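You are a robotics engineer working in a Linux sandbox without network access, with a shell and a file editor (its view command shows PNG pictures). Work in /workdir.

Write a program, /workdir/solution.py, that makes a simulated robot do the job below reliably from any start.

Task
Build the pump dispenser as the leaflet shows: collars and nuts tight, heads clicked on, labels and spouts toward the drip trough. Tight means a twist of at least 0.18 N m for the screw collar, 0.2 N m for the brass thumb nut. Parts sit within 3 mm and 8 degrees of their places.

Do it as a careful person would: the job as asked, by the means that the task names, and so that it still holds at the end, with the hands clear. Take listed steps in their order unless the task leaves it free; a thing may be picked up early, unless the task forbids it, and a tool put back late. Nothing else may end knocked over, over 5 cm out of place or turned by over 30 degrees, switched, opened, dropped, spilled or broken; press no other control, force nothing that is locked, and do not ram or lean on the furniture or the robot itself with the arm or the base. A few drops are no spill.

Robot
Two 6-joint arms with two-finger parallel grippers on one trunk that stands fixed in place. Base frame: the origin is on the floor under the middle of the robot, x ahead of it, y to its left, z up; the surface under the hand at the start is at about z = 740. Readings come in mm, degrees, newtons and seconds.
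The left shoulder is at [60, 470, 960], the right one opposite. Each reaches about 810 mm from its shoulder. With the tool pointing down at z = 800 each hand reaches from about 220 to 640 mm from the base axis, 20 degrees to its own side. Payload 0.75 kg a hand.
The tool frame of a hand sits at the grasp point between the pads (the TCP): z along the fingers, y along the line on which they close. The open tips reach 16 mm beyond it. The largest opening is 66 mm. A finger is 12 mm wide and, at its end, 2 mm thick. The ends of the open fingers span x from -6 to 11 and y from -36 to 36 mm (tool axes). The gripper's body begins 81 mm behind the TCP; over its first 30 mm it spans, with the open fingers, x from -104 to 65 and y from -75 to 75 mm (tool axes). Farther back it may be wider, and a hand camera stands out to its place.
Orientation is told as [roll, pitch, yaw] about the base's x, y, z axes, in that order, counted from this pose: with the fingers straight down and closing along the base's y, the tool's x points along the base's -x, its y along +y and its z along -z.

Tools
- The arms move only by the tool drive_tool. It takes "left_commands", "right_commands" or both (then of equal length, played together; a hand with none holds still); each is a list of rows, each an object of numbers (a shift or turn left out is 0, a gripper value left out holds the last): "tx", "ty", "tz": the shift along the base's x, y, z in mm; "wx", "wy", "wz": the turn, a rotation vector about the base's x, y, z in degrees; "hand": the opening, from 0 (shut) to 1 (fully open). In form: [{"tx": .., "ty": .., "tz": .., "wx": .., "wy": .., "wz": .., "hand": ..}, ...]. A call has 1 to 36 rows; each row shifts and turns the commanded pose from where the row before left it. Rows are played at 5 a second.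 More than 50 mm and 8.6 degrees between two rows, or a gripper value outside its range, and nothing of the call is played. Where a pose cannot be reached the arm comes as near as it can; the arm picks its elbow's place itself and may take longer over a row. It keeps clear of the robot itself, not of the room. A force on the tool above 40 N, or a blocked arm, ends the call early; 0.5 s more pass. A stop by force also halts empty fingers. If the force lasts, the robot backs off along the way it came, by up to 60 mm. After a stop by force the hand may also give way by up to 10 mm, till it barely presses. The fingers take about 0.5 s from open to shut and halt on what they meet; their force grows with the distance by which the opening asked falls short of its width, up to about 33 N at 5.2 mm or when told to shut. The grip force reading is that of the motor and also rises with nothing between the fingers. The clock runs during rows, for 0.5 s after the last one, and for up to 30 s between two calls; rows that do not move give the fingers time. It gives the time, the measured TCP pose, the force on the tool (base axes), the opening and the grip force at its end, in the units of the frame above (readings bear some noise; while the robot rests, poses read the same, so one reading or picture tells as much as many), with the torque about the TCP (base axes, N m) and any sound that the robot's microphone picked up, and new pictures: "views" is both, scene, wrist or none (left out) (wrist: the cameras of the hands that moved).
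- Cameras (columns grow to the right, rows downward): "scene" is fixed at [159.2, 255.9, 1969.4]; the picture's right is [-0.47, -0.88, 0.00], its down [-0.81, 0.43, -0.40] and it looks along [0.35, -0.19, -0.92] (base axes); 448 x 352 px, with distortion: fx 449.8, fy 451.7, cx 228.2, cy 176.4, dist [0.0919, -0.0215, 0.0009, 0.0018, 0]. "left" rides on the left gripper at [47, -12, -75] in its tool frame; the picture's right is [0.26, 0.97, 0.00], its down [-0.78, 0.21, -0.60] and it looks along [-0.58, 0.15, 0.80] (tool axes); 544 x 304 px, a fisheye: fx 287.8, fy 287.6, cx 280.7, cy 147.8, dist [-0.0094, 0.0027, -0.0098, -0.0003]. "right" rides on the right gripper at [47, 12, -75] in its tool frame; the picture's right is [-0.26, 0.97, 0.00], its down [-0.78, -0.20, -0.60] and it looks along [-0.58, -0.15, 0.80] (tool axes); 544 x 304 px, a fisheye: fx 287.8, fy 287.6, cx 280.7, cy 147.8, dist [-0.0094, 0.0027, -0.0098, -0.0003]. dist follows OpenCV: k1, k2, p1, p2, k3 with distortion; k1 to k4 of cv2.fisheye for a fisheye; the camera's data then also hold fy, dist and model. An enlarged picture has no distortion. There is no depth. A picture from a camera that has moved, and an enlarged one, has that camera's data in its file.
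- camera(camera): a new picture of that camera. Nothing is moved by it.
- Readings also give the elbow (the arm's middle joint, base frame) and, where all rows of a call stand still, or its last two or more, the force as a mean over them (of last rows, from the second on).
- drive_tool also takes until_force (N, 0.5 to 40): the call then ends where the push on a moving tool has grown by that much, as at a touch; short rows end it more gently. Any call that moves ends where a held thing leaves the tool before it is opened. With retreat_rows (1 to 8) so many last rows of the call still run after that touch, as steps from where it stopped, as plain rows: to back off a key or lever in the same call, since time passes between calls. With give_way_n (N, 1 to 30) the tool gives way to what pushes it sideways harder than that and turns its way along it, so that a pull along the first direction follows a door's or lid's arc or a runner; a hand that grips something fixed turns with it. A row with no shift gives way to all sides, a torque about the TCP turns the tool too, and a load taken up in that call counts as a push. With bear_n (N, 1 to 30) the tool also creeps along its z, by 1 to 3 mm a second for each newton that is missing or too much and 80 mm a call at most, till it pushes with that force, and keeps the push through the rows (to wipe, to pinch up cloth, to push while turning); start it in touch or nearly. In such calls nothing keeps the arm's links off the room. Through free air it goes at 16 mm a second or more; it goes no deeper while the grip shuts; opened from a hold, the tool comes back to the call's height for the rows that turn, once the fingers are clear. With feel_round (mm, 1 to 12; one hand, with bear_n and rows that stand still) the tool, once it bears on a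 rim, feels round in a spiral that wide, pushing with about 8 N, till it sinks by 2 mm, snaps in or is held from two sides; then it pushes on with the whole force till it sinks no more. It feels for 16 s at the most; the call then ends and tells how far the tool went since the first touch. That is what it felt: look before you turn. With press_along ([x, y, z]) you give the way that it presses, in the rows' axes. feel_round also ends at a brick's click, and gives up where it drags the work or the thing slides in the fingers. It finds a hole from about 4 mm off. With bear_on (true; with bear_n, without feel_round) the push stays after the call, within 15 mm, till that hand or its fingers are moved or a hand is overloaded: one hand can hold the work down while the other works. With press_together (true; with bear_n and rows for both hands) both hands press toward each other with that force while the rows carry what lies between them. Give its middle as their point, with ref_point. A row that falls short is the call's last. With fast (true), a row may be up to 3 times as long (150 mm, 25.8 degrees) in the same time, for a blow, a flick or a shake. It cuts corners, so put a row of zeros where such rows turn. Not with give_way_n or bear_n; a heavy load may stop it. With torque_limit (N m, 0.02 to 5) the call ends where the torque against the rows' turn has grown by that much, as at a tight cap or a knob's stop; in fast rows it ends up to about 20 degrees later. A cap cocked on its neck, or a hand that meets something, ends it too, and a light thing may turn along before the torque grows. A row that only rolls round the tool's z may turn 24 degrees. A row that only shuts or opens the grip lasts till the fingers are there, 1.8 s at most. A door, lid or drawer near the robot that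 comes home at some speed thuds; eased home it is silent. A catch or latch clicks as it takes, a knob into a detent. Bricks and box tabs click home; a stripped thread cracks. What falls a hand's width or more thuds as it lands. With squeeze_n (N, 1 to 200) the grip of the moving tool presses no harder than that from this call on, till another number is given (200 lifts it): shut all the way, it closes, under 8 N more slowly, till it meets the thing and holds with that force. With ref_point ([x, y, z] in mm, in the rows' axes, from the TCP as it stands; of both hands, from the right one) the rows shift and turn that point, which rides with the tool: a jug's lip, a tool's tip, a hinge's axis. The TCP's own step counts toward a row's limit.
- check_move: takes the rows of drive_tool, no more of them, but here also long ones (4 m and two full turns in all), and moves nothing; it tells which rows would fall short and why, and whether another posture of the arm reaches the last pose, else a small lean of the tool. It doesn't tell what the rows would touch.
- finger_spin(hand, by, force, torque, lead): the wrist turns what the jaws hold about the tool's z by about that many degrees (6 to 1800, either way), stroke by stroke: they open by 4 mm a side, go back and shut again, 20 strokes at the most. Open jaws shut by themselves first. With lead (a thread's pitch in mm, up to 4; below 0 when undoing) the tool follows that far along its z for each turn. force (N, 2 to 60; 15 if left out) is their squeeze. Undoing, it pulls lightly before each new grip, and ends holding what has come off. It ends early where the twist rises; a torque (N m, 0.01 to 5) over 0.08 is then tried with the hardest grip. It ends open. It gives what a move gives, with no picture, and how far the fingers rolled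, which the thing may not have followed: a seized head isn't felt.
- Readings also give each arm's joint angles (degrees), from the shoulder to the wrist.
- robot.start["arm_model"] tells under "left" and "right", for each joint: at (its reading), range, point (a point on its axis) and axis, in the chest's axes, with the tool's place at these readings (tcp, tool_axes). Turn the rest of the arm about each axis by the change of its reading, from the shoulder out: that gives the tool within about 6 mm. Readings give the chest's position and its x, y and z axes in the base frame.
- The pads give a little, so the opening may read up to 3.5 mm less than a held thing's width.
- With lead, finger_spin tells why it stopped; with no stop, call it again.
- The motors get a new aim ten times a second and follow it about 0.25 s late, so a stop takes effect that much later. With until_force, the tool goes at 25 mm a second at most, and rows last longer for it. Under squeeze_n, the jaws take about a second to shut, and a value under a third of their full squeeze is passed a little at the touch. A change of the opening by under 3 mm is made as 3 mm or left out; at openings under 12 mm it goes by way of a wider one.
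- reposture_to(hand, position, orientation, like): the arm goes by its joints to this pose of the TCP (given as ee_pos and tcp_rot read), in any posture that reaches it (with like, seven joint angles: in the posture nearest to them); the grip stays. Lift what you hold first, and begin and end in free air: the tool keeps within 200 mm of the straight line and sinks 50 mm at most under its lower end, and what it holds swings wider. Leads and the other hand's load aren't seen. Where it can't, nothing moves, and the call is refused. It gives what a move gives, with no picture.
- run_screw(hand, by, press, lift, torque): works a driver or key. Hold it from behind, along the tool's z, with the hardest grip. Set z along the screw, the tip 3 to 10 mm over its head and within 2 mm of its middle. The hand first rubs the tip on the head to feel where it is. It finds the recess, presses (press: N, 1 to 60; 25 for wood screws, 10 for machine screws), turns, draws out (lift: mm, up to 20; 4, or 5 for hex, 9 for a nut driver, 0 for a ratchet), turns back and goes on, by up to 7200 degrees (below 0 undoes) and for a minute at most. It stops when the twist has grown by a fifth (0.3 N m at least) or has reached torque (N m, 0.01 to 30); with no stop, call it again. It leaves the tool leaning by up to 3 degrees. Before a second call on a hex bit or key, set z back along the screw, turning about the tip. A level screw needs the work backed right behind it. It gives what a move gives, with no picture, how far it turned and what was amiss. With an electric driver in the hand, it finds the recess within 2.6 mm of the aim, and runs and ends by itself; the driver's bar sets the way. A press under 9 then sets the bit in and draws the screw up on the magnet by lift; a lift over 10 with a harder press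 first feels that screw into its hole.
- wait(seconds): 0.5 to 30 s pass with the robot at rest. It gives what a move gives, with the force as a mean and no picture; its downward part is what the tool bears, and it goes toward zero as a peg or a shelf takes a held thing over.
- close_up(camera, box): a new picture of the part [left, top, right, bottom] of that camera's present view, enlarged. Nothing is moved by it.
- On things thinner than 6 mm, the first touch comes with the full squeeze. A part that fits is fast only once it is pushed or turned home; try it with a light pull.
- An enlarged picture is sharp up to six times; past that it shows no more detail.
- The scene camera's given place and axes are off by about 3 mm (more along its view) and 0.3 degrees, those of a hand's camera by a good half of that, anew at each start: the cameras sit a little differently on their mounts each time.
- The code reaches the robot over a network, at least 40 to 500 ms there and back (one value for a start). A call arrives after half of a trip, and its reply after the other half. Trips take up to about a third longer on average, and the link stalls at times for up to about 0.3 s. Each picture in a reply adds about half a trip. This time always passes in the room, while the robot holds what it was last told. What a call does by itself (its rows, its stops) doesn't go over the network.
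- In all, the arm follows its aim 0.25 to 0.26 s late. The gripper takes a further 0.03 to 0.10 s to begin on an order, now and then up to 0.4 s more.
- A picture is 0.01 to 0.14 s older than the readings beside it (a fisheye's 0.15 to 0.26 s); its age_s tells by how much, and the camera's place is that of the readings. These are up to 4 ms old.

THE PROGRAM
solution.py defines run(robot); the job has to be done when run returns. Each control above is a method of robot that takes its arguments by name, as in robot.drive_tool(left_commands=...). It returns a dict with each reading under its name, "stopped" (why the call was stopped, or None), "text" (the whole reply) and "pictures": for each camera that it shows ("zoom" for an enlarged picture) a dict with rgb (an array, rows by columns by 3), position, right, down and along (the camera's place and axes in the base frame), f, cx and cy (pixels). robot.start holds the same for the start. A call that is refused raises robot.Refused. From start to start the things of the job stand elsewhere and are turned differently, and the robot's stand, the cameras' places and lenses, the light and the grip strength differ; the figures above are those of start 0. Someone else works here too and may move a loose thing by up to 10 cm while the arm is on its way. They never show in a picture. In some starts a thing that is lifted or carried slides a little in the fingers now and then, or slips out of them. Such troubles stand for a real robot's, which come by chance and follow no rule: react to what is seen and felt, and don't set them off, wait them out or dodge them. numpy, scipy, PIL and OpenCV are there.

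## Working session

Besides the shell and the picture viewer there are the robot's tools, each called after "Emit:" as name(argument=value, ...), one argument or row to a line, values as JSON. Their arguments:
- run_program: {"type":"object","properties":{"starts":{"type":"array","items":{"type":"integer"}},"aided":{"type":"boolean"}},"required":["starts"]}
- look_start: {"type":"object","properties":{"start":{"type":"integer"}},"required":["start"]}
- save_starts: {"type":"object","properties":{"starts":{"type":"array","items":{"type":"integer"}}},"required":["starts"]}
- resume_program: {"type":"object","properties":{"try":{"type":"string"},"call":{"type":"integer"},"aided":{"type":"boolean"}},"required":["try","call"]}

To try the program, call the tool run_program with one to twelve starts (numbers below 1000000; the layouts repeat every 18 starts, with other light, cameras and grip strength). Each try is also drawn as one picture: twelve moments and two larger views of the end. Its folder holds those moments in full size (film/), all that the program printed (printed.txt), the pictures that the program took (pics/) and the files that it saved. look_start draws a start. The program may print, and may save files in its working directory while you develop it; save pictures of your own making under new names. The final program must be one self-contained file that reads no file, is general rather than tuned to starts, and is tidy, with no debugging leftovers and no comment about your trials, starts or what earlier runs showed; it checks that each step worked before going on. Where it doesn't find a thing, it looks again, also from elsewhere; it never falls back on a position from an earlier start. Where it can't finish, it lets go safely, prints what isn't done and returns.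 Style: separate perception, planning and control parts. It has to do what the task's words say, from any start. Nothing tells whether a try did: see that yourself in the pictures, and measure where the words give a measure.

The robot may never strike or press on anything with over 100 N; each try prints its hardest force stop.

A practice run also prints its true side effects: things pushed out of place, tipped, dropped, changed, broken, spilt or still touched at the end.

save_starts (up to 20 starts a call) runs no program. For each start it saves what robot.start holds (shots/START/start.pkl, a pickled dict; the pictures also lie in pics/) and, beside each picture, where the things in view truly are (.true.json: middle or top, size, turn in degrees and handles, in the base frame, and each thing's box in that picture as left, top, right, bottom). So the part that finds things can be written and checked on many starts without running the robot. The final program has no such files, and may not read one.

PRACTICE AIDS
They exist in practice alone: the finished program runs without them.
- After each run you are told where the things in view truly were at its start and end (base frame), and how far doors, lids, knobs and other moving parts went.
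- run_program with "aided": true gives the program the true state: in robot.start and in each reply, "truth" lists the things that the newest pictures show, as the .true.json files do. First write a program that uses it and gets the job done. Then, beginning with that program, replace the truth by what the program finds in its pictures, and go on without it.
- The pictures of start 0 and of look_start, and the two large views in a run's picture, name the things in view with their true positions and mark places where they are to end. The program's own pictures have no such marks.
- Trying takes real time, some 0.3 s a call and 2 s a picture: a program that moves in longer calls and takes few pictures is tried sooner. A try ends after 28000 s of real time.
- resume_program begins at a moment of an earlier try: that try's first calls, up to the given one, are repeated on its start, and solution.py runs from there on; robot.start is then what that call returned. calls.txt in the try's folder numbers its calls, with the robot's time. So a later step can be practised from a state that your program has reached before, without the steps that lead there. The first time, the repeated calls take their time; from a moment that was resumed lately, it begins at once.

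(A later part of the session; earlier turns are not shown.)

```bash
cd /workdir && cat src/f_plan.py
```

```text
# ======================================================================================
# Planning
# ======================================================================================

BUILDER = "left"            # the arm that assembles
WRIST_REACH = 593.0         # from the shoulder, with the elbow still a little bent
JOINT_RANGE = np.array([(-165, -95, 28, -100, 14, -166), (165, 68.5, 165, 100, 120, 166)])
JOINT_MARGIN = np.array([10, 2, 6, 40, 10, 40])
PAD = np.array([0.0, 0.0, 11.0])        # the middle of the grip in the tool frame
WRIST_TURN = 160.0          # how far the last joint is wound either way for screwing
NO_POINTS = np.zeros((0, 3))
SEARCH_PATTERN = [0.6 * np.sqrt(max(step - 1, 0)) * turn(137.5 * step * UP)[:2, 0] for step in range(14)]
AZIMUTHS = np.arange(0, 360, 15)


@dataclass(eq=False)
class Place:
    """Where a part belongs."""
    kind: Kind
    stand: Thing
    offset: tuple           # from the part that it sits on, or else from the stand
    rims: tuple             # the heights above its seat at which it may catch on its way down
    base: "Place" = None
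    proud: float = 0.0      # the height at which it rests until it is screwed or pressed home
    thing: Thing = None     # the part, once it has been put there
    wound: float = 0.0      # degrees that it has been screwed down
    fast: bool = False      # it was felt to be tight, or heard to snap
    done: bool = False      # it was seen to sit right

    @property
    def host(self):
        return self.base.thing if self.base else self.stand

    @property
    def pose(self):
        return pose_of(apply(self.host.pose, self.offset), self.stand.pose[:3, :3])

    def miss(self, thing):
        """The twist from the place to a thing, leaving out the turns that make no difference."""
        yaw = yaw_of(thing.pose) - yaw_of(self.pose)
        allowed = yaw - wrap(yaw, self.kind.span) if self.kind.span else yaw
        return twist_between(spun(self.pose, allowed), thing.pose)

    def holds(self, thing):
        """Whether a thing has got past the rims."""
        miss = self.miss(thing)
        return np.linalg.norm(miss[:2]) < 4 and miss[2] < self.rims[-1] - 2 and tilt_of(thing.pose) < 10

    def seats(self, thing):
        miss = self.miss(thing)
        return np.linalg.norm(miss[:3]) < 2.8 and np.linalg.norm(miss[3:]) < 6


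def leaflet_places(stand):
    """All places in the order of the leaflet's steps."""
    floor = PLATE[2]
    trough = [Place(TROUGH, stand, (SEAT_X, 0, floor), (5,))]
    flasks = [Place(kind, stand, (ROW_X, y, floor), (POCKET_TOP - floor,)) for kind, y in zip(FLASKS, POCKET_YS)]
    tubes = [Place(TUBE, stand, (0, 0, NECK_TOP + 1), (TUBE_LENGTH, 25), flask) for flask in flasks]
    collars = [Place(COLLAR, stand, (0, 0, 94.5), (52, 14), flask, 7.5) for flask in flasks]
    bar = [Place(BAR, stand, (ROW_X, 0, POST_TOP), (34, STUD_TOP - POST_TOP))]
    nuts = [Place(NUT, stand, (ROW_X, y, POST_TOP + BAR_THICKNESS), (14,), proud=6) for y in POST_YS]
    heads = [Place(HEAD, stand, (0, 0, STEM_TOP - 10.5), (10.5,), tube, 6) for tube in tubes]
    return trough + flasks + tubes + collars + bar + nuts + heads


def free_sleeve(world, rack):
    """The place in the rack that is farthest from any tube."""
    sleeves = [Place(TUBE, rack, (0, y, SLEEVE_TOP), (TUBE_LENGTH, 25)) for y in SLEEVE_YS]
    tubes = np.array([tube.position for tube in world.all(TUBE)])
    return max(sleeves, key=lambda sleeve: np.linalg.norm(tubes - sleeve.pose[:3, 3], axis=1).min())


def obstacles(world, *but):
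    return np.vstack([NO_POINTS] + [thing.skin for thing in world.all() if thing not in but])


def reach_to(side, points):
    return np.linalg.norm((points - shoulder(side))[..., :2], axis=-1)


def tool_rotation(azimuth, pitch=0.0, roll=0.0):
    """The hand camera looks toward the azimuth, and with a pitch the fingers point that way too."""
    return turn(azimuth * UP) @ turn((0, -pitch, 0)) @ turn((roll, 0, 0)) @ TOOL_DOWN


def within_reach(side, tool):
    """The tool pose, drawn toward the shoulder at the same height if it is too far off."""
    wrist = apply(tool, -HAND_LENGTH * UP) - shoulder(side)
    excess = np.linalg.norm(wrist[:2]) - np.sqrt(WRIST_REACH ** 2 - wrist[2] ** 2)
    return shifted(tool, -max(excess, 0) * unit(wrist * (1, 1, 0)))


def lowest(tool, opening):
    return apply(tool, np.vstack(hand_hulls(opening)))[:, 2].min()


def above_table(tool, opening):
    return shifted(tool, max(TABLE_Z + 0.7 - lowest(tool, opening), 0) * UP)


def clearance(tool, opening, points):
    return hand_distance(apply(inverse(tool), points), opening)


def nearby(points, centre, radius=270):
    return points[np.linalg.norm(points - centre, axis=1) < radius]


def strain(hand, tool):
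    """A cost that grows toward the ends of the joints' ranges and is infinite past them."""
    joints = joints_for(hand.side, tool)
    readings = joints - (hand.true_joints - hand.joints)
    margins = np.minimum(np.minimum(joints, readings) - JOINT_RANGE[0], JOINT_RANGE[1] - readings)
    if margins.min() <= 0 or reach_to(hand.side, tool[:3, 3]) < 170:
        return np.inf
    return np.exp(-margins / JOINT_MARGIN).sum()


def effort(hand, tool, opening, rise, points):
    """The cost of working at a tool pose among obstacle points, and of rising from there."""
    cost = strain(hand, tool)
    if cost < np.inf:
        cost = max(cost, strain(hand, shifted(tool, rise * UP)))
    if cost < np.inf:
        gap = clearance(tool, opening, points)
        cost += 4 * np.exp(-gap / 6) if gap > -3 else np.inf
    return cost


def travel_height(world, hand, goal):
    """A height of the TCP at which the hand and its load pass over all that is near their way."""
    ends = [joints_for(hand.side, pose) for pose in (hand.pose, goal)]
    poses = [tool_pose(hand.side, joints) for joints in np.linspace(*ends, 7)]
    body = np.vstack(hand_hulls(hand.opening) + ([apply(hand.held.local, hand.held.kind.shape.skin)] if hand.held else []))
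    hang = max(-(body @ pose[2, :3]).min() for pose in poses)
    points = obstacles(world, hand.held, *world.all(LEAFLET))
    near = np.any([np.linalg.norm(points[:, :2] - pose[:2, 3], axis=1) < 170 for pose in poses], axis=0)
    return points[near, 2].max(initial=TABLE_Z) + hang + 25


def viewpoint(hand, point, azimuth, distance, slant):
    """The tool pose from which the hand camera sees a point between the open fingers."""
    rotation = tool_rotation(azimuth, slant - 24)
    return pose_of(point - rotation @ (hand.camera.local[:3, 3] + distance * turn((0, -24, 0)) @ UP), rotation)


def plan_look(hands, point, azimuth=None):
    """A (hand, tool pose) to look at a point: from above, or closely along an azimuth."""
    from_above = itertools.product((320, 380, 440), (0,), (25, 35, 45, 55, 65))
    from_aside = itertools.product((245, 290), (0, 25, -25, 50, -50), (35, 45, 55))
    for (distance, slew, slant), hand in itertools.product(from_above if azimuth is None else from_aside, hands):
        along = heading(point - shoulder(hand.side)) if azimuth is None else azimuth
        tool = viewpoint(hand, point, along + slew, distance, slant)
        if strain(hand, tool) < 2 and lowest(tool, FULL_OPENING) > TABLE_Z + 180:
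            return hand, tool
    return None


@dataclass
class Carry:
    """A way for a hand to take a thing to a goal."""
    cost: float
    hand: Hand
    thing: Thing
    grip: np.ndarray = None     # the tool's pose in the thing's frame


def grip_pose(kind, azimuth, pitch, roll):
    """With a roll, the fingers go deeper, so that the upper one still gets hold of its edge."""
    rotation = tool_rotation(azimuth, pitch, roll)
    deeper = max(kind.width / 2 * np.sin(np.radians(abs(roll))) - 4, 0)
    return pose_of(kind.grip_z * UP - rotation @ (PAD - deeper * UP), rotation)


def leans(kind, fitting):
    """The (pitch, roll) pairs to try. For a fit, the camera has to look down past the part."""
    if fitting:
        return [(pitch, 0) for pitch in ((0, -10, -20, -28, -36, -44) if kind is TUBE else (0,))]
    rolls = (0, 10, -10, 18, -18, 25, -25, 30, -30, 34, -34) if kind.span == 180 else (0,)
    return list(itertools.product((0, 12, -12, 24, -24, 36, 46), rolls))


def spins(kind):
    """The turns about a thing's axis that make no difference."""
    return np.arange(0, 360, kind.span or 15)


def put_effort(hand, kind, tool, rise, points):
    return effort(hand, above_table(tool, kind.release_width), kind.release_width, rise, points)


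def plan_carry(world, hand, thing, goal, rise, fitting, start=None):
    """The easiest grip that suits both where a thing is and where it has to go."""
    kind, start = thing.kind, thing.pose if start is None else start
    others = obstacles(world, thing)
    at_start, at_goal = nearby(others, start[:3, 3]), nearby(others, goal[:3, 3])
    azimuths = AZIMUTHS
    if kind.span == 180:
        azimuths = (90, 270)
    elif kind is HEAD:
        azimuths = AZIMUTHS[np.abs(wrap(AZIMUTHS, 180)) <= 30]

    @functools.cache
    def put_cost(*grip):
        return put_effort(hand, kind, goal @ grip_pose(kind, *grip), rise, at_goal)

    best = Carry(np.inf, hand, thing)
    for pitch, roll in sorted(leans(kind, fitting), key=lambda lean: abs(lean[0]) + 2 * abs(lean[1])):
        lean_cost = (abs(pitch) + 2 * abs(roll)) / 25
        if lean_cost > best.cost:
            break
        for azimuth in azimuths:
            grip = grip_pose(kind, azimuth, pitch, roll)
            cost = lean_cost + effort(hand, start @ grip, kind.approach_width, kind.lift, at_start)
            if cost < best.cost and lowest(start @ grip, kind.approach_width) > TABLE_Z - 2:
                cost += min(put_cost((azimuth + spin) % 360, pitch, roll) for spin in spins(kind))
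                best = min(best, Carry(cost, hand, thing, grip), key=lambda option: option.cost)
    return best


def easiest_goal(world, hand, goal, rise):
    """The goal for a held thing, spun so that the hand gets there most easily; None if it cannot."""
    thing = hand.held
    points = nearby(obstacles(world, thing), goal[:3, 3])
    costs = {spin: put_effort(hand, thing.kind, spun(goal, spin) @ inverse(thing.local), rise, points)
             for spin in spins(thing.kind)}
    spin = min(costs, key=costs.get)
    return spun(goal, spin) if costs[spin] < np.inf else None


def gaps_to(points):
    """A function that tells how far spots on the table are from the nearest of some points."""
    cell, origin = 4, TABLE_AREA[0] - 200
    size = ((TABLE_AREA[1] + 200 - origin) / cell).astype(int)

    def cells(spots):
        return tuple(np.moveaxis(np.clip((spots[..., :2] - origin) / cell, 0, size - 1).astype(int), -1, 0))

    free = np.ones(size, np.uint8)
    free[cells(points)] = 0
    gaps = cell * cv2.distanceTransform(free, cv2.DIST_L2, 5)
    return lambda spots: gaps[cells(spots)]


def free_spots(world, hand, thing, keep_clear=NO_POINTS, builder_reach=565):
    """Yields poses on the table with room about them that both that hand and the builder reach."""
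    points = np.vstack([obstacles(world, thing), keep_clear])
    gaps, tall_gaps = gaps_to(points), gaps_to(points[points[:, 2] > TABLE_Z + 70])
    spots = table_grid(10)
    to_builder, to_hand = reach_to(BUILDER, spots), reach_to(hand.side, spots)
    spot_cost = (np.maximum(110 - tall_gaps(spots), 0) / 25 + np.linalg.norm(spots - thing.position, axis=1) / 500
                 + np.maximum(to_builder - 535, 0) / 30 + np.maximum(to_hand - 560, 0) / 50
                 + np.maximum(TABLE_AREA[0, 0] + 110 - spots[:, 0], 0) / 80)
    reached = (to_builder > 285) & (to_builder < builder_reach) & (to_hand < 670)
    spots, spot_cost = spots[reached], spot_cost[reached]
    turns = np.arange(-thing.kind.span / 2, thing.kind.span / 2, 15) if thing.kind.span else np.zeros(1)
    rim = thing.kind.shape.skin[::max(1, len(thing.kind.shape.skin) // 80)]
    costs = []
    for angle in turns:
        footprints = spots[:, None] + rim @ turn((yaw_of(thing.pose) + angle) * UP).T
        gap = gaps(footprints).min(1)
        rim_gap = np.minimum(footprints[..., :2] - TABLE_AREA[0], TABLE_AREA[1] - footprints[..., :2]).min((1, 2))
        cost = spot_cost + np.maximum(40 - gap, 0) / 8 + abs(angle) / 180
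        costs.append(np.where((rim_gap > 15) & (gap > 12), cost, np.inf))
    costs = np.array(costs)
    while costs.min() < np.inf:
        row, column = np.unravel_index(costs.argmin(), costs.shape)
        yield upright(*spots[column], yaw_of(thing.pose) + turns[row])
        costs[np.ix_(np.abs(turns - turns[row]) < 25, np.linalg.norm(spots - spots[column], axis=1) < 35)] = np.inf


def plan_shift(world, thing, keep_clear=NO_POINTS):
    """A (carry, spot) that brings a thing to where the builder can take it: from straight above, if possible."""
    plans = []
    for hand in world.hands.values():
        if plan_carry(world, hand, thing, thing.pose, 0, False).cost == np.inf:
            continue
        options = ((spot, reach < 600) for reach in (565, 650)
                   for spot in itertools.islice(free_spots(world, hand, thing, keep_clear, reach), 12))
        for spot, near in options:
            if plan_carry(world, world.hands[BUILDER], thing, spot, 0, near, start=spot).cost < 4:
                carry = plan_carry(world, hand, thing, spot, 30, False)
                if carry.cost < np.inf:
                    carry.cost += 0 if near else 5
                    plans.append((carry, spot))
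                    break
    return min(plans, key=lambda plan: plan[0].cost, default=None)


def beyond_reach(stand_pose):
    """By how much the farthest place on the stand is too far for the builder's upright tool."""
    posts, pockets = (reach_to(BUILDER, apply(stand_pose, [(ROW_X, y, 0) for y in ys])) for ys in (POST_YS, POCKET_YS))
    return max(posts.max() - 556, pockets.max() - 536)


def swept(points, shift):
    return np.vstack([points + step for step in np.linspace(0, shift, 2 + int(np.linalg.norm(shift) / 20))])


def stand_route(world, stand):
    """One or two straight moves that bring the stand into reach past the fewest things."""
    others = [(thing.kind, thing.skin) for thing in world.all() if thing is not stand and thing.parent is None]
    plate = stand.skin[stand.skin[:, 2] < TABLE_Z + 2]

    def cost_of(start, shift):
        gaps = gaps_to(swept(plate + start + 15 * unit(shift), shift - 15 * unit(shift)))
        crowding = sum(np.clip((45 - gaps(skin).min()) / 15, 0, 1 if kind.width else 3) ** 4 for kind, skin in others)
        return 1 + np.linalg.norm(shift) / 100 + crowding

    options = []
    for pull in (0, 60, 120, 180):
        first = np.array([-pull, 0.0, 0.0])
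        first_cost = cost_of(0, first) if pull else 0
        for direction in (turn(angle * UP)[:, 0] for angle in range(90, 200, 6)):
            ends = (first + length * direction for length in range(20, 420, 10))
            end = next((end for end in ends if beyond_reach(shifted(stand.pose, end)) < -18), None)
            if end is not None and (plate + end)[:, 0].min() > TABLE_AREA[0, 0] + 30:
                hindrance = max(600 - reach_to("right", plate + end).min(), 0) / 40
                legs = [first, end - first] if pull else [end]
                options.append((first_cost + cost_of(first, end - first) + hindrance, legs))
    return min(options, key=lambda option: option[0], default=(None, []))[1]


@dataclass
class Drag:
    """A pull on the stand by shut fingers in one of its pockets."""
    cost: float
    hand: Hand
    hook: np.ndarray        # the tool's pose in the stand's frame
    shift: np.ndarray


def plan_drag(world, stand, shift):
    points = obstacles(world, *[thing for thing in world.all() if thing.kind.width and thing.parent is None])
    best = None
    flasks = np.vstack([NO_POINTS] + [flask.position for flask in world.all(*FLASKS)])
    empty = [y for y in POCKET_YS if not len(nearby(flasks, apply(stand.pose, (ROW_X, y, 0)), 50))]
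    for hand, y, slew, pitch in itertools.product(world.hands.values(), empty, range(-45, 46, 15), range(0, 49, 8)):
        tips = apply(stand.pose, (ROW_X, y, POCKET_TOP - 24 + pitch / 4))
        azimuth = heading(tips - shoulder(hand.side)) + slew
        rotation = tool_rotation(azimuth, pitch)
        tool = pose_of(tips + pitch / 4 * turn(azimuth * UP)[:, 0] - rotation @ (4, 0, TIP_Z), rotation)
        share = next((share for share in (1, 0.6, 0.3) if strain(hand, shifted(tool, share * shift)) < 2), 0)
        if share:
            moment = np.cross(tips - apply(stand.pose, (8, 0, 0)), unit(shift))[2]
            cost = (effort(hand, tool, 0, 40, nearby(points, tips)) + 4 * (1 - share) + abs(moment) / 50 + pitch / 16
                    + abs(wrap(azimuth + 180 - heading(shift))) / 50)
            if cost < (best.cost if best else np.inf):
                best = Drag(cost, hand, inverse(stand.pose) @ tool, share * shift)
    return best


def drag_room(stand, drag, legs):
    """Points in the space that the stand and the low parts of the dragging hand pass through."""
    hand = apply(stand.pose @ drag.hook, np.vstack(hand_hulls(0)))
    return (np.vstack([swept(stand.skin + start, leg) for start, leg in zip([0, *legs], legs)]),
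            swept(hand[hand[:, 2] < TABLE_Z + 130], drag.shift))


def in_the_way(world, stand, stand_room, hand_room):
    """The loose things that a drag would run into, the tall ones first."""
    now, later, to_hand = gaps_to(stand.skin), gaps_to(stand_room), gaps_to(hand_room)
    things = [thing for thing in world.all() if thing.kind.width and thing.parent is None
              and (later(thing.skin).min() < min(22, now(thing.skin).min() - 5)
                   or thing.kind in FLASKS and to_hand(thing.skin).min() < 25)]
    return sorted(things, key=lambda thing: -thing.kind.grip_z)
```

```bash
cd /workdir && cat src/g_arm.py src/h_robot.py
```

```text
# ======================================================================================
# Control: moving an arm
# ======================================================================================

TOUCH = np.zeros(3)


class Setback(Exception):
    """A step has not worked, but may be tried again."""


class Give:
    """Learns how far soft joints stay from their aims: by a bias, by sag under load, and by friction."""

    STIFFNESS = np.array([0.75, 4.6, 4.0, 0.18, 0.9, 0.18])     # N m for each degree

    def __init__(self):
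        self.terms = np.c_[np.zeros(6), (0, 2.45, 1.8, 1, 1, 0), (0.35, 0.85, 0.45, 0.15, 0.22, 0.4)]
        self.covariance = np.tile(np.diag([0.1, 0.7, 0.2]) ** 2, (6, 1, 1))

    @staticmethod
    def causes(load, ways):
        return np.c_[np.ones(6), load, -ways]

    def expected(self, load, ways):
        return np.sum(self.terms * self.causes(load, ways), axis=1)

    def for_push(self, slopes, force):
        """How much farther the joints have to aim for the tool to push with a force."""
        return np.degrees(force @ slopes[:3]) / 1000 / self.STIFFNESS

    def unsettle(self, error):
        self.covariance[:, 0, 0] += np.square(error)

    def learn(self, load, ways, found):
        """Takes in what was found after a free move, for the joints that were driven."""
        surprise = found - self.expected(load, ways)
        for joint in np.flatnonzero(ways):
            cause = self.causes(load, ways)[joint]
            shared = self.covariance[joint] @ cause
            gain = shared / (cause @ shared + (0.06, 0.12, 0.2, 0.05, 0.12, 0.08)[joint] ** 2)
            self.terms[joint] += gain * surprise[joint]
            self.covariance[joint] -= np.outer(gain, shared)


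class Arm:
    REST = np.array([0.0, -10.0, 105.0, 0.0, 85.0, 0.0])
    IDLE = np.array([0.03, 0.04, 0.06, 0.08, 0.08, 0.15])   # joint moves that are not worth making
    ROW_KEYS = ("tx", "ty", "tz", "wx", "wy", "wz")

    def __init__(self, robot, world, side):
        self.robot, self.world, self.side, self.hand = robot, world, side, world.hands[side]
        self.give, self.heard = Give(), ""
        self.command, self.in_step = self.hand.reading, False

    def call(self, control, **arguments):
        try:
            reply = getattr(self.robot, control)(**arguments)
        except self.robot.Refused as refusal:
            raise Setback(f"the robot refused a move: {refusal}") from refusal
        self.world.read(reply)
        self.heard += str(reply.get("heard", ""))
        return reply

    def aim_for(self, joints, ways=np.zeros(6), push=None):
        extra = 0 if push is None else self.give.for_push(jacobian(self.side, joints), push)
        return tool_pose(self.side, joints + extra - self.give.expected(gravity_load(self.side, joints), ways))

    def get_in_step(self):
        """Sets the commanded pose outright, which rows cannot do. The hand has to be in free air."""
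        self.command, self.in_step = self.aim_for(self.hand.joints), True
        angles = Rotation.from_matrix(self.command[:3, :3] @ TOOL_DOWN).as_euler("xyz", degrees=True)
        self.call("reposture_to", hand=self.side, position=self.command[:3, 3].tolist(),
                  orientation=angles.tolist(), like=np.insert(self.hand.joints, 2, 0).tolist())

    def play(self, aims, opening=None, **options):
        """Drives the commanded pose through some aims, one row each where the limits allow it."""
        rows, grip = [], {} if opening is None else {"hand": min(opening / FULL_OPENING, 1.0)}
        for aim in aims:
            twist = twist_between(self.command, aim)
            count = 1 + int(max(np.linalg.norm(twist[:3]) / 49, np.linalg.norm(twist[3:]) / 25))
            if np.linalg.norm(twist[3:]) / count > 8.4:
                options["fast"] = True
            rows += [dict(zip(self.ROW_KEYS, np.round(twist / count, 4).tolist()), **grip)] * count
            self.command = aim
        for first in range(0, len(rows), 36):
            reply = self.call("drive_tool", **{self.side + "_commands": rows[first:first + 36]}, **options)
            if reply["stopped"] or "out of reach" in reply["text"]:
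                self.command, self.in_step = self.hand.reading, False
                self.check_load()
                raise Setback(f"the {self.side} arm stopped: {reply['stopped'] or 'out of reach'}")
        self.check_load()

    def check_load(self):
        thing = self.hand.held
        if thing and self.hand.opening < thing.kind.width / 4:
            self.world.hand_over(thing, None)
            self.hand.held, thing.lost = None, True
            raise Setback(f"the {thing.kind.name} slipped out of the fingers")

    def follow(self, postures, pace=45.0, opening=None, push=None, **options):
        """Takes the joint readings through some postures at up to pace mm a row, easing out.

        A move that touches something gives the force to push with, even if that is zero.
        """
        postures = np.vstack([self.hand.joints, postures])
        shifts = np.diff([tool_pose(self.side, joints)[:3, 3] for joints in postures], axis=0)
        turns = np.abs(np.diff(postures, axis=0)) * (5, 5, 4, 4, 4, 2)
        steps = np.maximum(np.linalg.norm(shifts, axis=1), turns.max(1))
        marks = np.r_[0, np.cumsum(steps + 1e-6)]
        stops, stride = [marks[-1]], 1.5
        while stops[0] > 1.5 * stride or stops[0] > pace / 2:
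            stops.insert(0, stops[0] - min(stride, stops[0] / 1.5))
            stride = min(3 * stride, pace)
        aims, reached, ways = [], self.hand.joints, np.zeros(6)
        for stop in stops:
            joints = np.array([np.interp(stop, marks, column) for column in postures.T])
            change = joints - reached
            moving = (np.abs(change) > self.IDLE) | (change * ways > 0)
            ways = np.where(moving, np.sign(change), ways)
            if not aims:
                aims.append(self.aim_for(reached, 0.75 * ways))
            reached = np.where(moving, joints, reached)
            aims.append(self.aim_for(reached, ways, push))
        self.play(aims + aims[-1:], opening, **options)
        self.give.unsettle(0.02 + min(marks[-1] / 4000, 0.1))
        if push is None and self.in_step:
            self.give.learn(self.hand.load, ways, self.hand.joints - joints_for(self.side, self.command))

    def line(self, start, end):
        """The joint readings along a straight way, as far as it lies within reach."""
        count = 2 + int(np.linalg.norm(twist_between(start, end)) / 10)
        poses = [blend(start, end, share) for share in np.linspace(0, 1, count)]
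        return [self.hand.readings_for(pose if strain(self.hand, pose) < np.inf else within_reach(self.side, pose))
                for pose in poses]

    def go(self, goal, pace=25.0, opening=None, push=None):
        self.follow(self.line(self.hand.pose, goal)[1:], pace, opening, push)

    def travel(self, goal, opening=None):
        """Goes up, over whatever stands in between, and down to a goal."""
        height = travel_height(self.world, self.hand, goal)
        rise, sink = (self.line(pose, shifted(pose, max(height - pose[2, 3], 0) * UP)) for pose in (self.hand.pose, goal))
        if not self.in_step:
            self.follow(rise)
            self.get_in_step()
            rise = rise[-1:]
        over = np.linspace(rise[-1], sink[-1], 12)
        if opening is None or abs(opening - self.hand.opening) < 3:
            self.follow([*rise, *over, *sink[::-1]])
        else:
            self.follow([*rise, *over])
            self.follow(sink[::-1], opening=opening)
        self.allow_for_slip()

    def allow_for_slip(self):
        if self.hand.held:
            self.world.loosen(self.hand.held, (1, 0.1, 1, 0.3, 2, 0.5), self.hand.pose @ pose_of(PAD))

    def bear_down(self, force=0.0):
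        """Stays where it is and presses down with a force, letting go of all other strain."""
        self.follow([self.hand.joints], push=-force * UP)

    def rest(self, swing=0.0):
        joints = self.REST + swing * np.eye(6)[0]
        if np.abs(joints - self.hand.true_joints).max() > 8:
            self.travel(tool_pose(self.side, joints), None if self.hand.held else FULL_OPENING)

    def set_opening(self, opening, squeeze=200):
        self.play([self.command], opening, squeeze_n=squeeze)

    def sight(self):
        return Sight(self.world, View(self.robot.camera(camera=self.side)["pictures"][self.side]), self.hand.camera)

    def look(self, *wanted):
        return self.sight().track(*wanted)

    def align(self, goal, wanted, tolerance, tries=4):
        """Looks and corrects until the hand is at goal(), a pose that follows what is seen."""
        for attempt in range(tries):
            sight = self.look(*wanted)
            miss = twist_between(self.hand.pose, goal(), apply(self.hand.pose, PAD))
            if attempt == tries - 1 or np.linalg.norm(miss * (1, 1, 0.2, 1, 1, 0.7)) < tolerance:
                return sight
            self.go(goal())


# ======================================================================================
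# Control: finding and handling the parts
# ======================================================================================

class Robot:
    """The two arms and their cameras."""

    def __init__(self, robot):
        self.robot, self.world = robot, World(robot.start)
        self.arms = {side: Arm(robot, self.world, side) for side in SIDES}

    def use(self, side):
        """Gives one arm, once the other is out of its way."""
        for other in self.arms.values():
            if other.side != side and other.hand.joints[0] > -10:
                other.rest()
        return self.arms[side]

    def clear_view(self, area):
        """Swings each arm aside until it hides as little as it can of an area from the scene camera."""
        sight = Sight(self.world, self.world.overview, self.world.scene)
        pixels = sight.project(table_grid(20, area))
        for side, arm in self.arms.items():
            hidden = {swing: sight.view.pick(sight.cover(arm_hulls(side, Arm.REST + (swing, 0, 0, 0, 0, 0), 66)), pixels).sum()
                      for swing in (0, -40, -75)}
            arm.rest(min(hidden, key=hidden.get))

    def survey(self, area):
        """An enlarged view of an area from the scene camera."""
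        self.clear_view(area)
        overview, tiles = self.world.overview, []
        counts = np.ceil((area[1] - area[0]) / 305).astype(int)
        for cell in np.ndindex(*counts):
            middle = area[0] + (np.add(cell, 0.5) / counts) * (area[1] - area[0])
            point = apply(inverse(overview.pose), (*middle, TABLE_Z + 30))
            half = 205 * overview.focal / point[2] * overview.size / overview.size[1]
            corner = np.clip(overview.project(point) - half, 0, np.maximum(overview.size - 2 * half, 0))
            box = np.r_[corner, np.minimum(corner + 2 * half, overview.size)].astype(int).tolist()
            tiles.append(View(self.robot.close_up(camera="scene", box=box)["pictures"]["zoom"]))
        return Sight(self.world, stitched(tiles), self.world.scene)

    def peer_at(self, point, *wanted, side=None, azimuth=None):
        """Looks at a point with a hand camera; None if no arm gets there."""
        sides = [side] if side else sorted(SIDES, key=lambda side: reach_to(side, point))
        plan = plan_look([self.world.hands[side] for side in sides], point, azimuth)
        if not plan:
            return None
        arm = self.use(plan[0].side)
        arm.travel(plan[1], None if arm.hand.held else FULL_OPENING)
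        return arm.look(*wanted)

    def read_label(self, flask):
        """Looks at a flask's faces until it is clear which bears the label, and spins its model to suit."""
        faces = sorted((0, 90, 180, 270), key=lambda face: abs(wrap(yaw_of(flask.pose) + face)))
        for face in list(faces):
            pose = spun(flask.pose, face)
            sight = face in faces and self.peer_at(apply(pose, LABEL), flask, azimuth=yaw_of(pose))
            if sight:
                self.insist_on(flask, sight)
                faces = ([face for face in faces if sight.printed(flask, face)]
                         or [face for face in faces if sight.printed(flask, face) is None])
            if len(faces) == 1:
                self.world.hand_over(flask, flask.parent, faces[0])
                return
        raise Setback(f"the label of the {flask.kind.name} cannot be made out")

    @staticmethod
    def insist_on(thing, sight):
        if not sight.confirms(thing):
            thing.lost = True
            raise Setback(f"the {thing.kind.name} is not where it was")

    def sights_of(self, area):
        """Yields views of an area: the scene camera's, then the hands', beginning with what was hidden."""
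        sight = self.survey(area)
        yield sight
        grid = table_grid(20, area)
        hidden = grid[~sight.view.shows(sight.project(grid))]
        for spot in sorted(table_grid(200, area + [(90,), (-10,)]), key=lambda spot: -len(nearby(hidden, spot, 130))):
            sight = self.peer_at(spot)
            if sight:
                yield sight

    def locate(self, things, area=TABLE_AREA):
        """Looks for the lost ones among some things until all are found."""
        for sight in self.sights_of(area):
            if all([sight.find(thing, area) for thing in things if thing.lost]):
                return True
        return False

    def grasp(self, carry):
        arm, thing, kind = self.use(carry.hand.side), carry.thing, carry.thing.kind
        planned = thing.position

        def tool(back):
            if np.linalg.norm(thing.position - planned) > 20:
                raise Setback(f"the {kind.name} has moved")
            return above_table(thing.pose @ carry.grip, kind.approach_width) @ pose_of(-back * UP)

        clear = kind.shape.skin[:, 2].max() - kind.grip_z + TIP_Z - PAD[2]
        arm.travel(tool(clear + 25), kind.approach_width)
        self.insist_on(thing, arm.look(thing))
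        arm.go(tool(clear + 4))
        self.insist_on(thing, arm.align(lambda: tool(clear + 4), [thing], 3))
        arm.go(tool(0), 15)
        arm.align(lambda: tool(0), [thing], 1.5, 2)
        arm.set_opening(0)
        if abs(arm.hand.opening - kind.width + 1.5) > 4:
            arm.set_opening(kind.approach_width)
            arm.go(tool(clear + 25))
            self.world.loosen(thing, 5 * ON_TABLE)
            raise Setback(f"the fingers missed the {kind.name}")
        arm.give.unsettle(0.1)
        return arm

    def pick(self, carry):
        arm, thing = self.grasp(carry), carry.thing
        self.world.hand_over(thing, arm.hand)
        arm.hand.held, thing.fitted = thing, False
        pads = arm.hand.pose @ pose_of(PAD)
        self.world.loosen(thing, (0.7, 2, 0.5, 1.5, 1.5, 2), pads)
        miss = np.r_[(pads[:3, 3] - thing.grip_point), 0, 0, 0]
        across = np.r_[pads[:3, 1], 0, 0, 0] / 0.3
        self.world.measure(thing, arm.hand, thing.grip_point, np.outer(across, across), across * (across @ miss))
        arm.go(shifted(arm.hand.pose, thing.kind.lift * UP))
        return arm

    def release(self, arm, thing):
        """Opens the fingers a little and backs off a thing."""
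        if arm.hand.opening > thing.kind.width / 2:
            arm.set_opening(thing.kind.release_width)
        rise = thing.skin[:, 2].max() + 15 - lowest(arm.hand.pose, arm.hand.opening)
        arm.go(shifted(arm.hand.pose, rise * UP))
        self.world.loosen(thing, (1, 1, 2, 1.5, 1.5, 2))

    def set_down(self, arm, spots):
        """Stands the held thing on the first of some spots that the hand gets to."""
        thing = arm.hand.held
        goals = (easiest_goal(self.world, arm.hand, spot, 30) for spot in spots)
        goal = next((goal for goal in goals if goal is not None), None)
        if goal is None:
            raise Setback(f"there is nowhere to put the {thing.kind.name}")

        def tool(height):
            return shifted(above_table(goal @ inverse(thing.local), thing.kind.release_width), height * UP)

        arm.travel(tool(15))
        arm.look(thing)
        arm.go(tool(-1), 8, push=TOUCH)
        self.world.hand_over(thing, None)
        arm.hand.held = None
        self.release(arm, thing)
        self.world.loosen(thing, (1, 1, 5, 5, 5, 0))
        self.world.constrain(thing, None, upright(*thing.position[:2], yaw=yaw_of(thing.pose)), 100 * ON_TABLE + 0.15)
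        thing.lost = not arm.look(thing).confirms(thing)

    def shift(self, thing, keep_clear=NO_POINTS):
        """Moves a thing to a free spot near the builder; False if there is no way."""
        plan = plan_shift(self.world, thing, keep_clear)
        if plan:
            self.set_down(self.pick(plan[0]), plan[1:])
        return bool(plan)

    def insert(self, arm, place):
        """Lowers the held part into a place. Where it lands on a rim, it is lifted and tried a little aside."""
        thing, world = arm.hand.held, self.world
        wanted = [thing, place.stand, place.host]
        goal = easiest_goal(world, arm.hand, place.pose, place.rims[0] + 12)
        if goal is None:
            raise Setback(f"the {thing.kind.name} cannot be put in as it is held")
        spin = yaw_of(goal) - yaw_of(place.pose)

        def tool(height, aside=(0, 0)):
            return shifted(spun(place.pose, spin), (*aside, height)) @ inverse(thing.local)

        def passes(rim, aside):
            arm.go(tool(rim + 4, aside), 15, push=TOUCH)
            arm.align(lambda: tool(rim + 4, aside), wanted, 1.0, 3)
            arm.go(tool(max(rim - 8, -2), aside), 6, push=TOUCH)
            if place.miss(thing)[2] > rim - 2.5:
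                arm.allow_for_slip()
                return False
            return True

        if thing.kind.thread:
            spin += WRIST_TURN - arm.hand.readings_for(tool(0))[5]
        arm.travel(tool(max(place.rims[0] + 12, 45)))
        self.insist_on(place.stand, arm.look(*wanted))
        for rim in place.rims:
            if not any(passes(rim, aside) for aside in SEARCH_PATTERN):
                raise Setback(f"the {thing.kind.name} does not go in")
        if place.rims[-1] - 8 > place.proud - 2:
            arm.go(tool(place.proud - 2.5), 8, push=TOUCH)
        world.hand_over(thing, place.host)
        arm.hand.held, place.thing, place.wound = None, thing, 0.0
        world.loosen(thing, (1, 1, 1, 1, 1, 1))
        world.constrain(thing, place.host, spun(place.pose, spin), (0.6, 0.6, 100, 1, 1, 100))

    def drag(self, stand, drag):
        arm = self.use(drag.hand.side)
        arm.travel(stand.pose @ drag.hook @ pose_of(-55 * UP), 0)
        arm.align(lambda: stand.pose @ drag.hook @ pose_of(-55 * UP), [stand], 4, 3)
        arm.go(stand.pose @ drag.hook, 15)
        start = arm.hand.pose
        slack = 20 * unit(drag.shift)
        arm.go(shifted(start, drag.shift + slack), 12, push=6 * unit(drag.shift) - 6 * UP)
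        moved = (arm.hand.position - start[:3, 3]) * (1, 1, 0) - slack
        arm.go(shifted(start, moved), push=TOUCH)
        arm.go(arm.hand.pose @ pose_of(-55 * UP))
        self.world.put(stand, None, shifted(stand.pose, moved), (8, 8, 0.15, 0.15, 0.15, 8))
        stand.lost = not arm.look(stand).confirms(stand)
```

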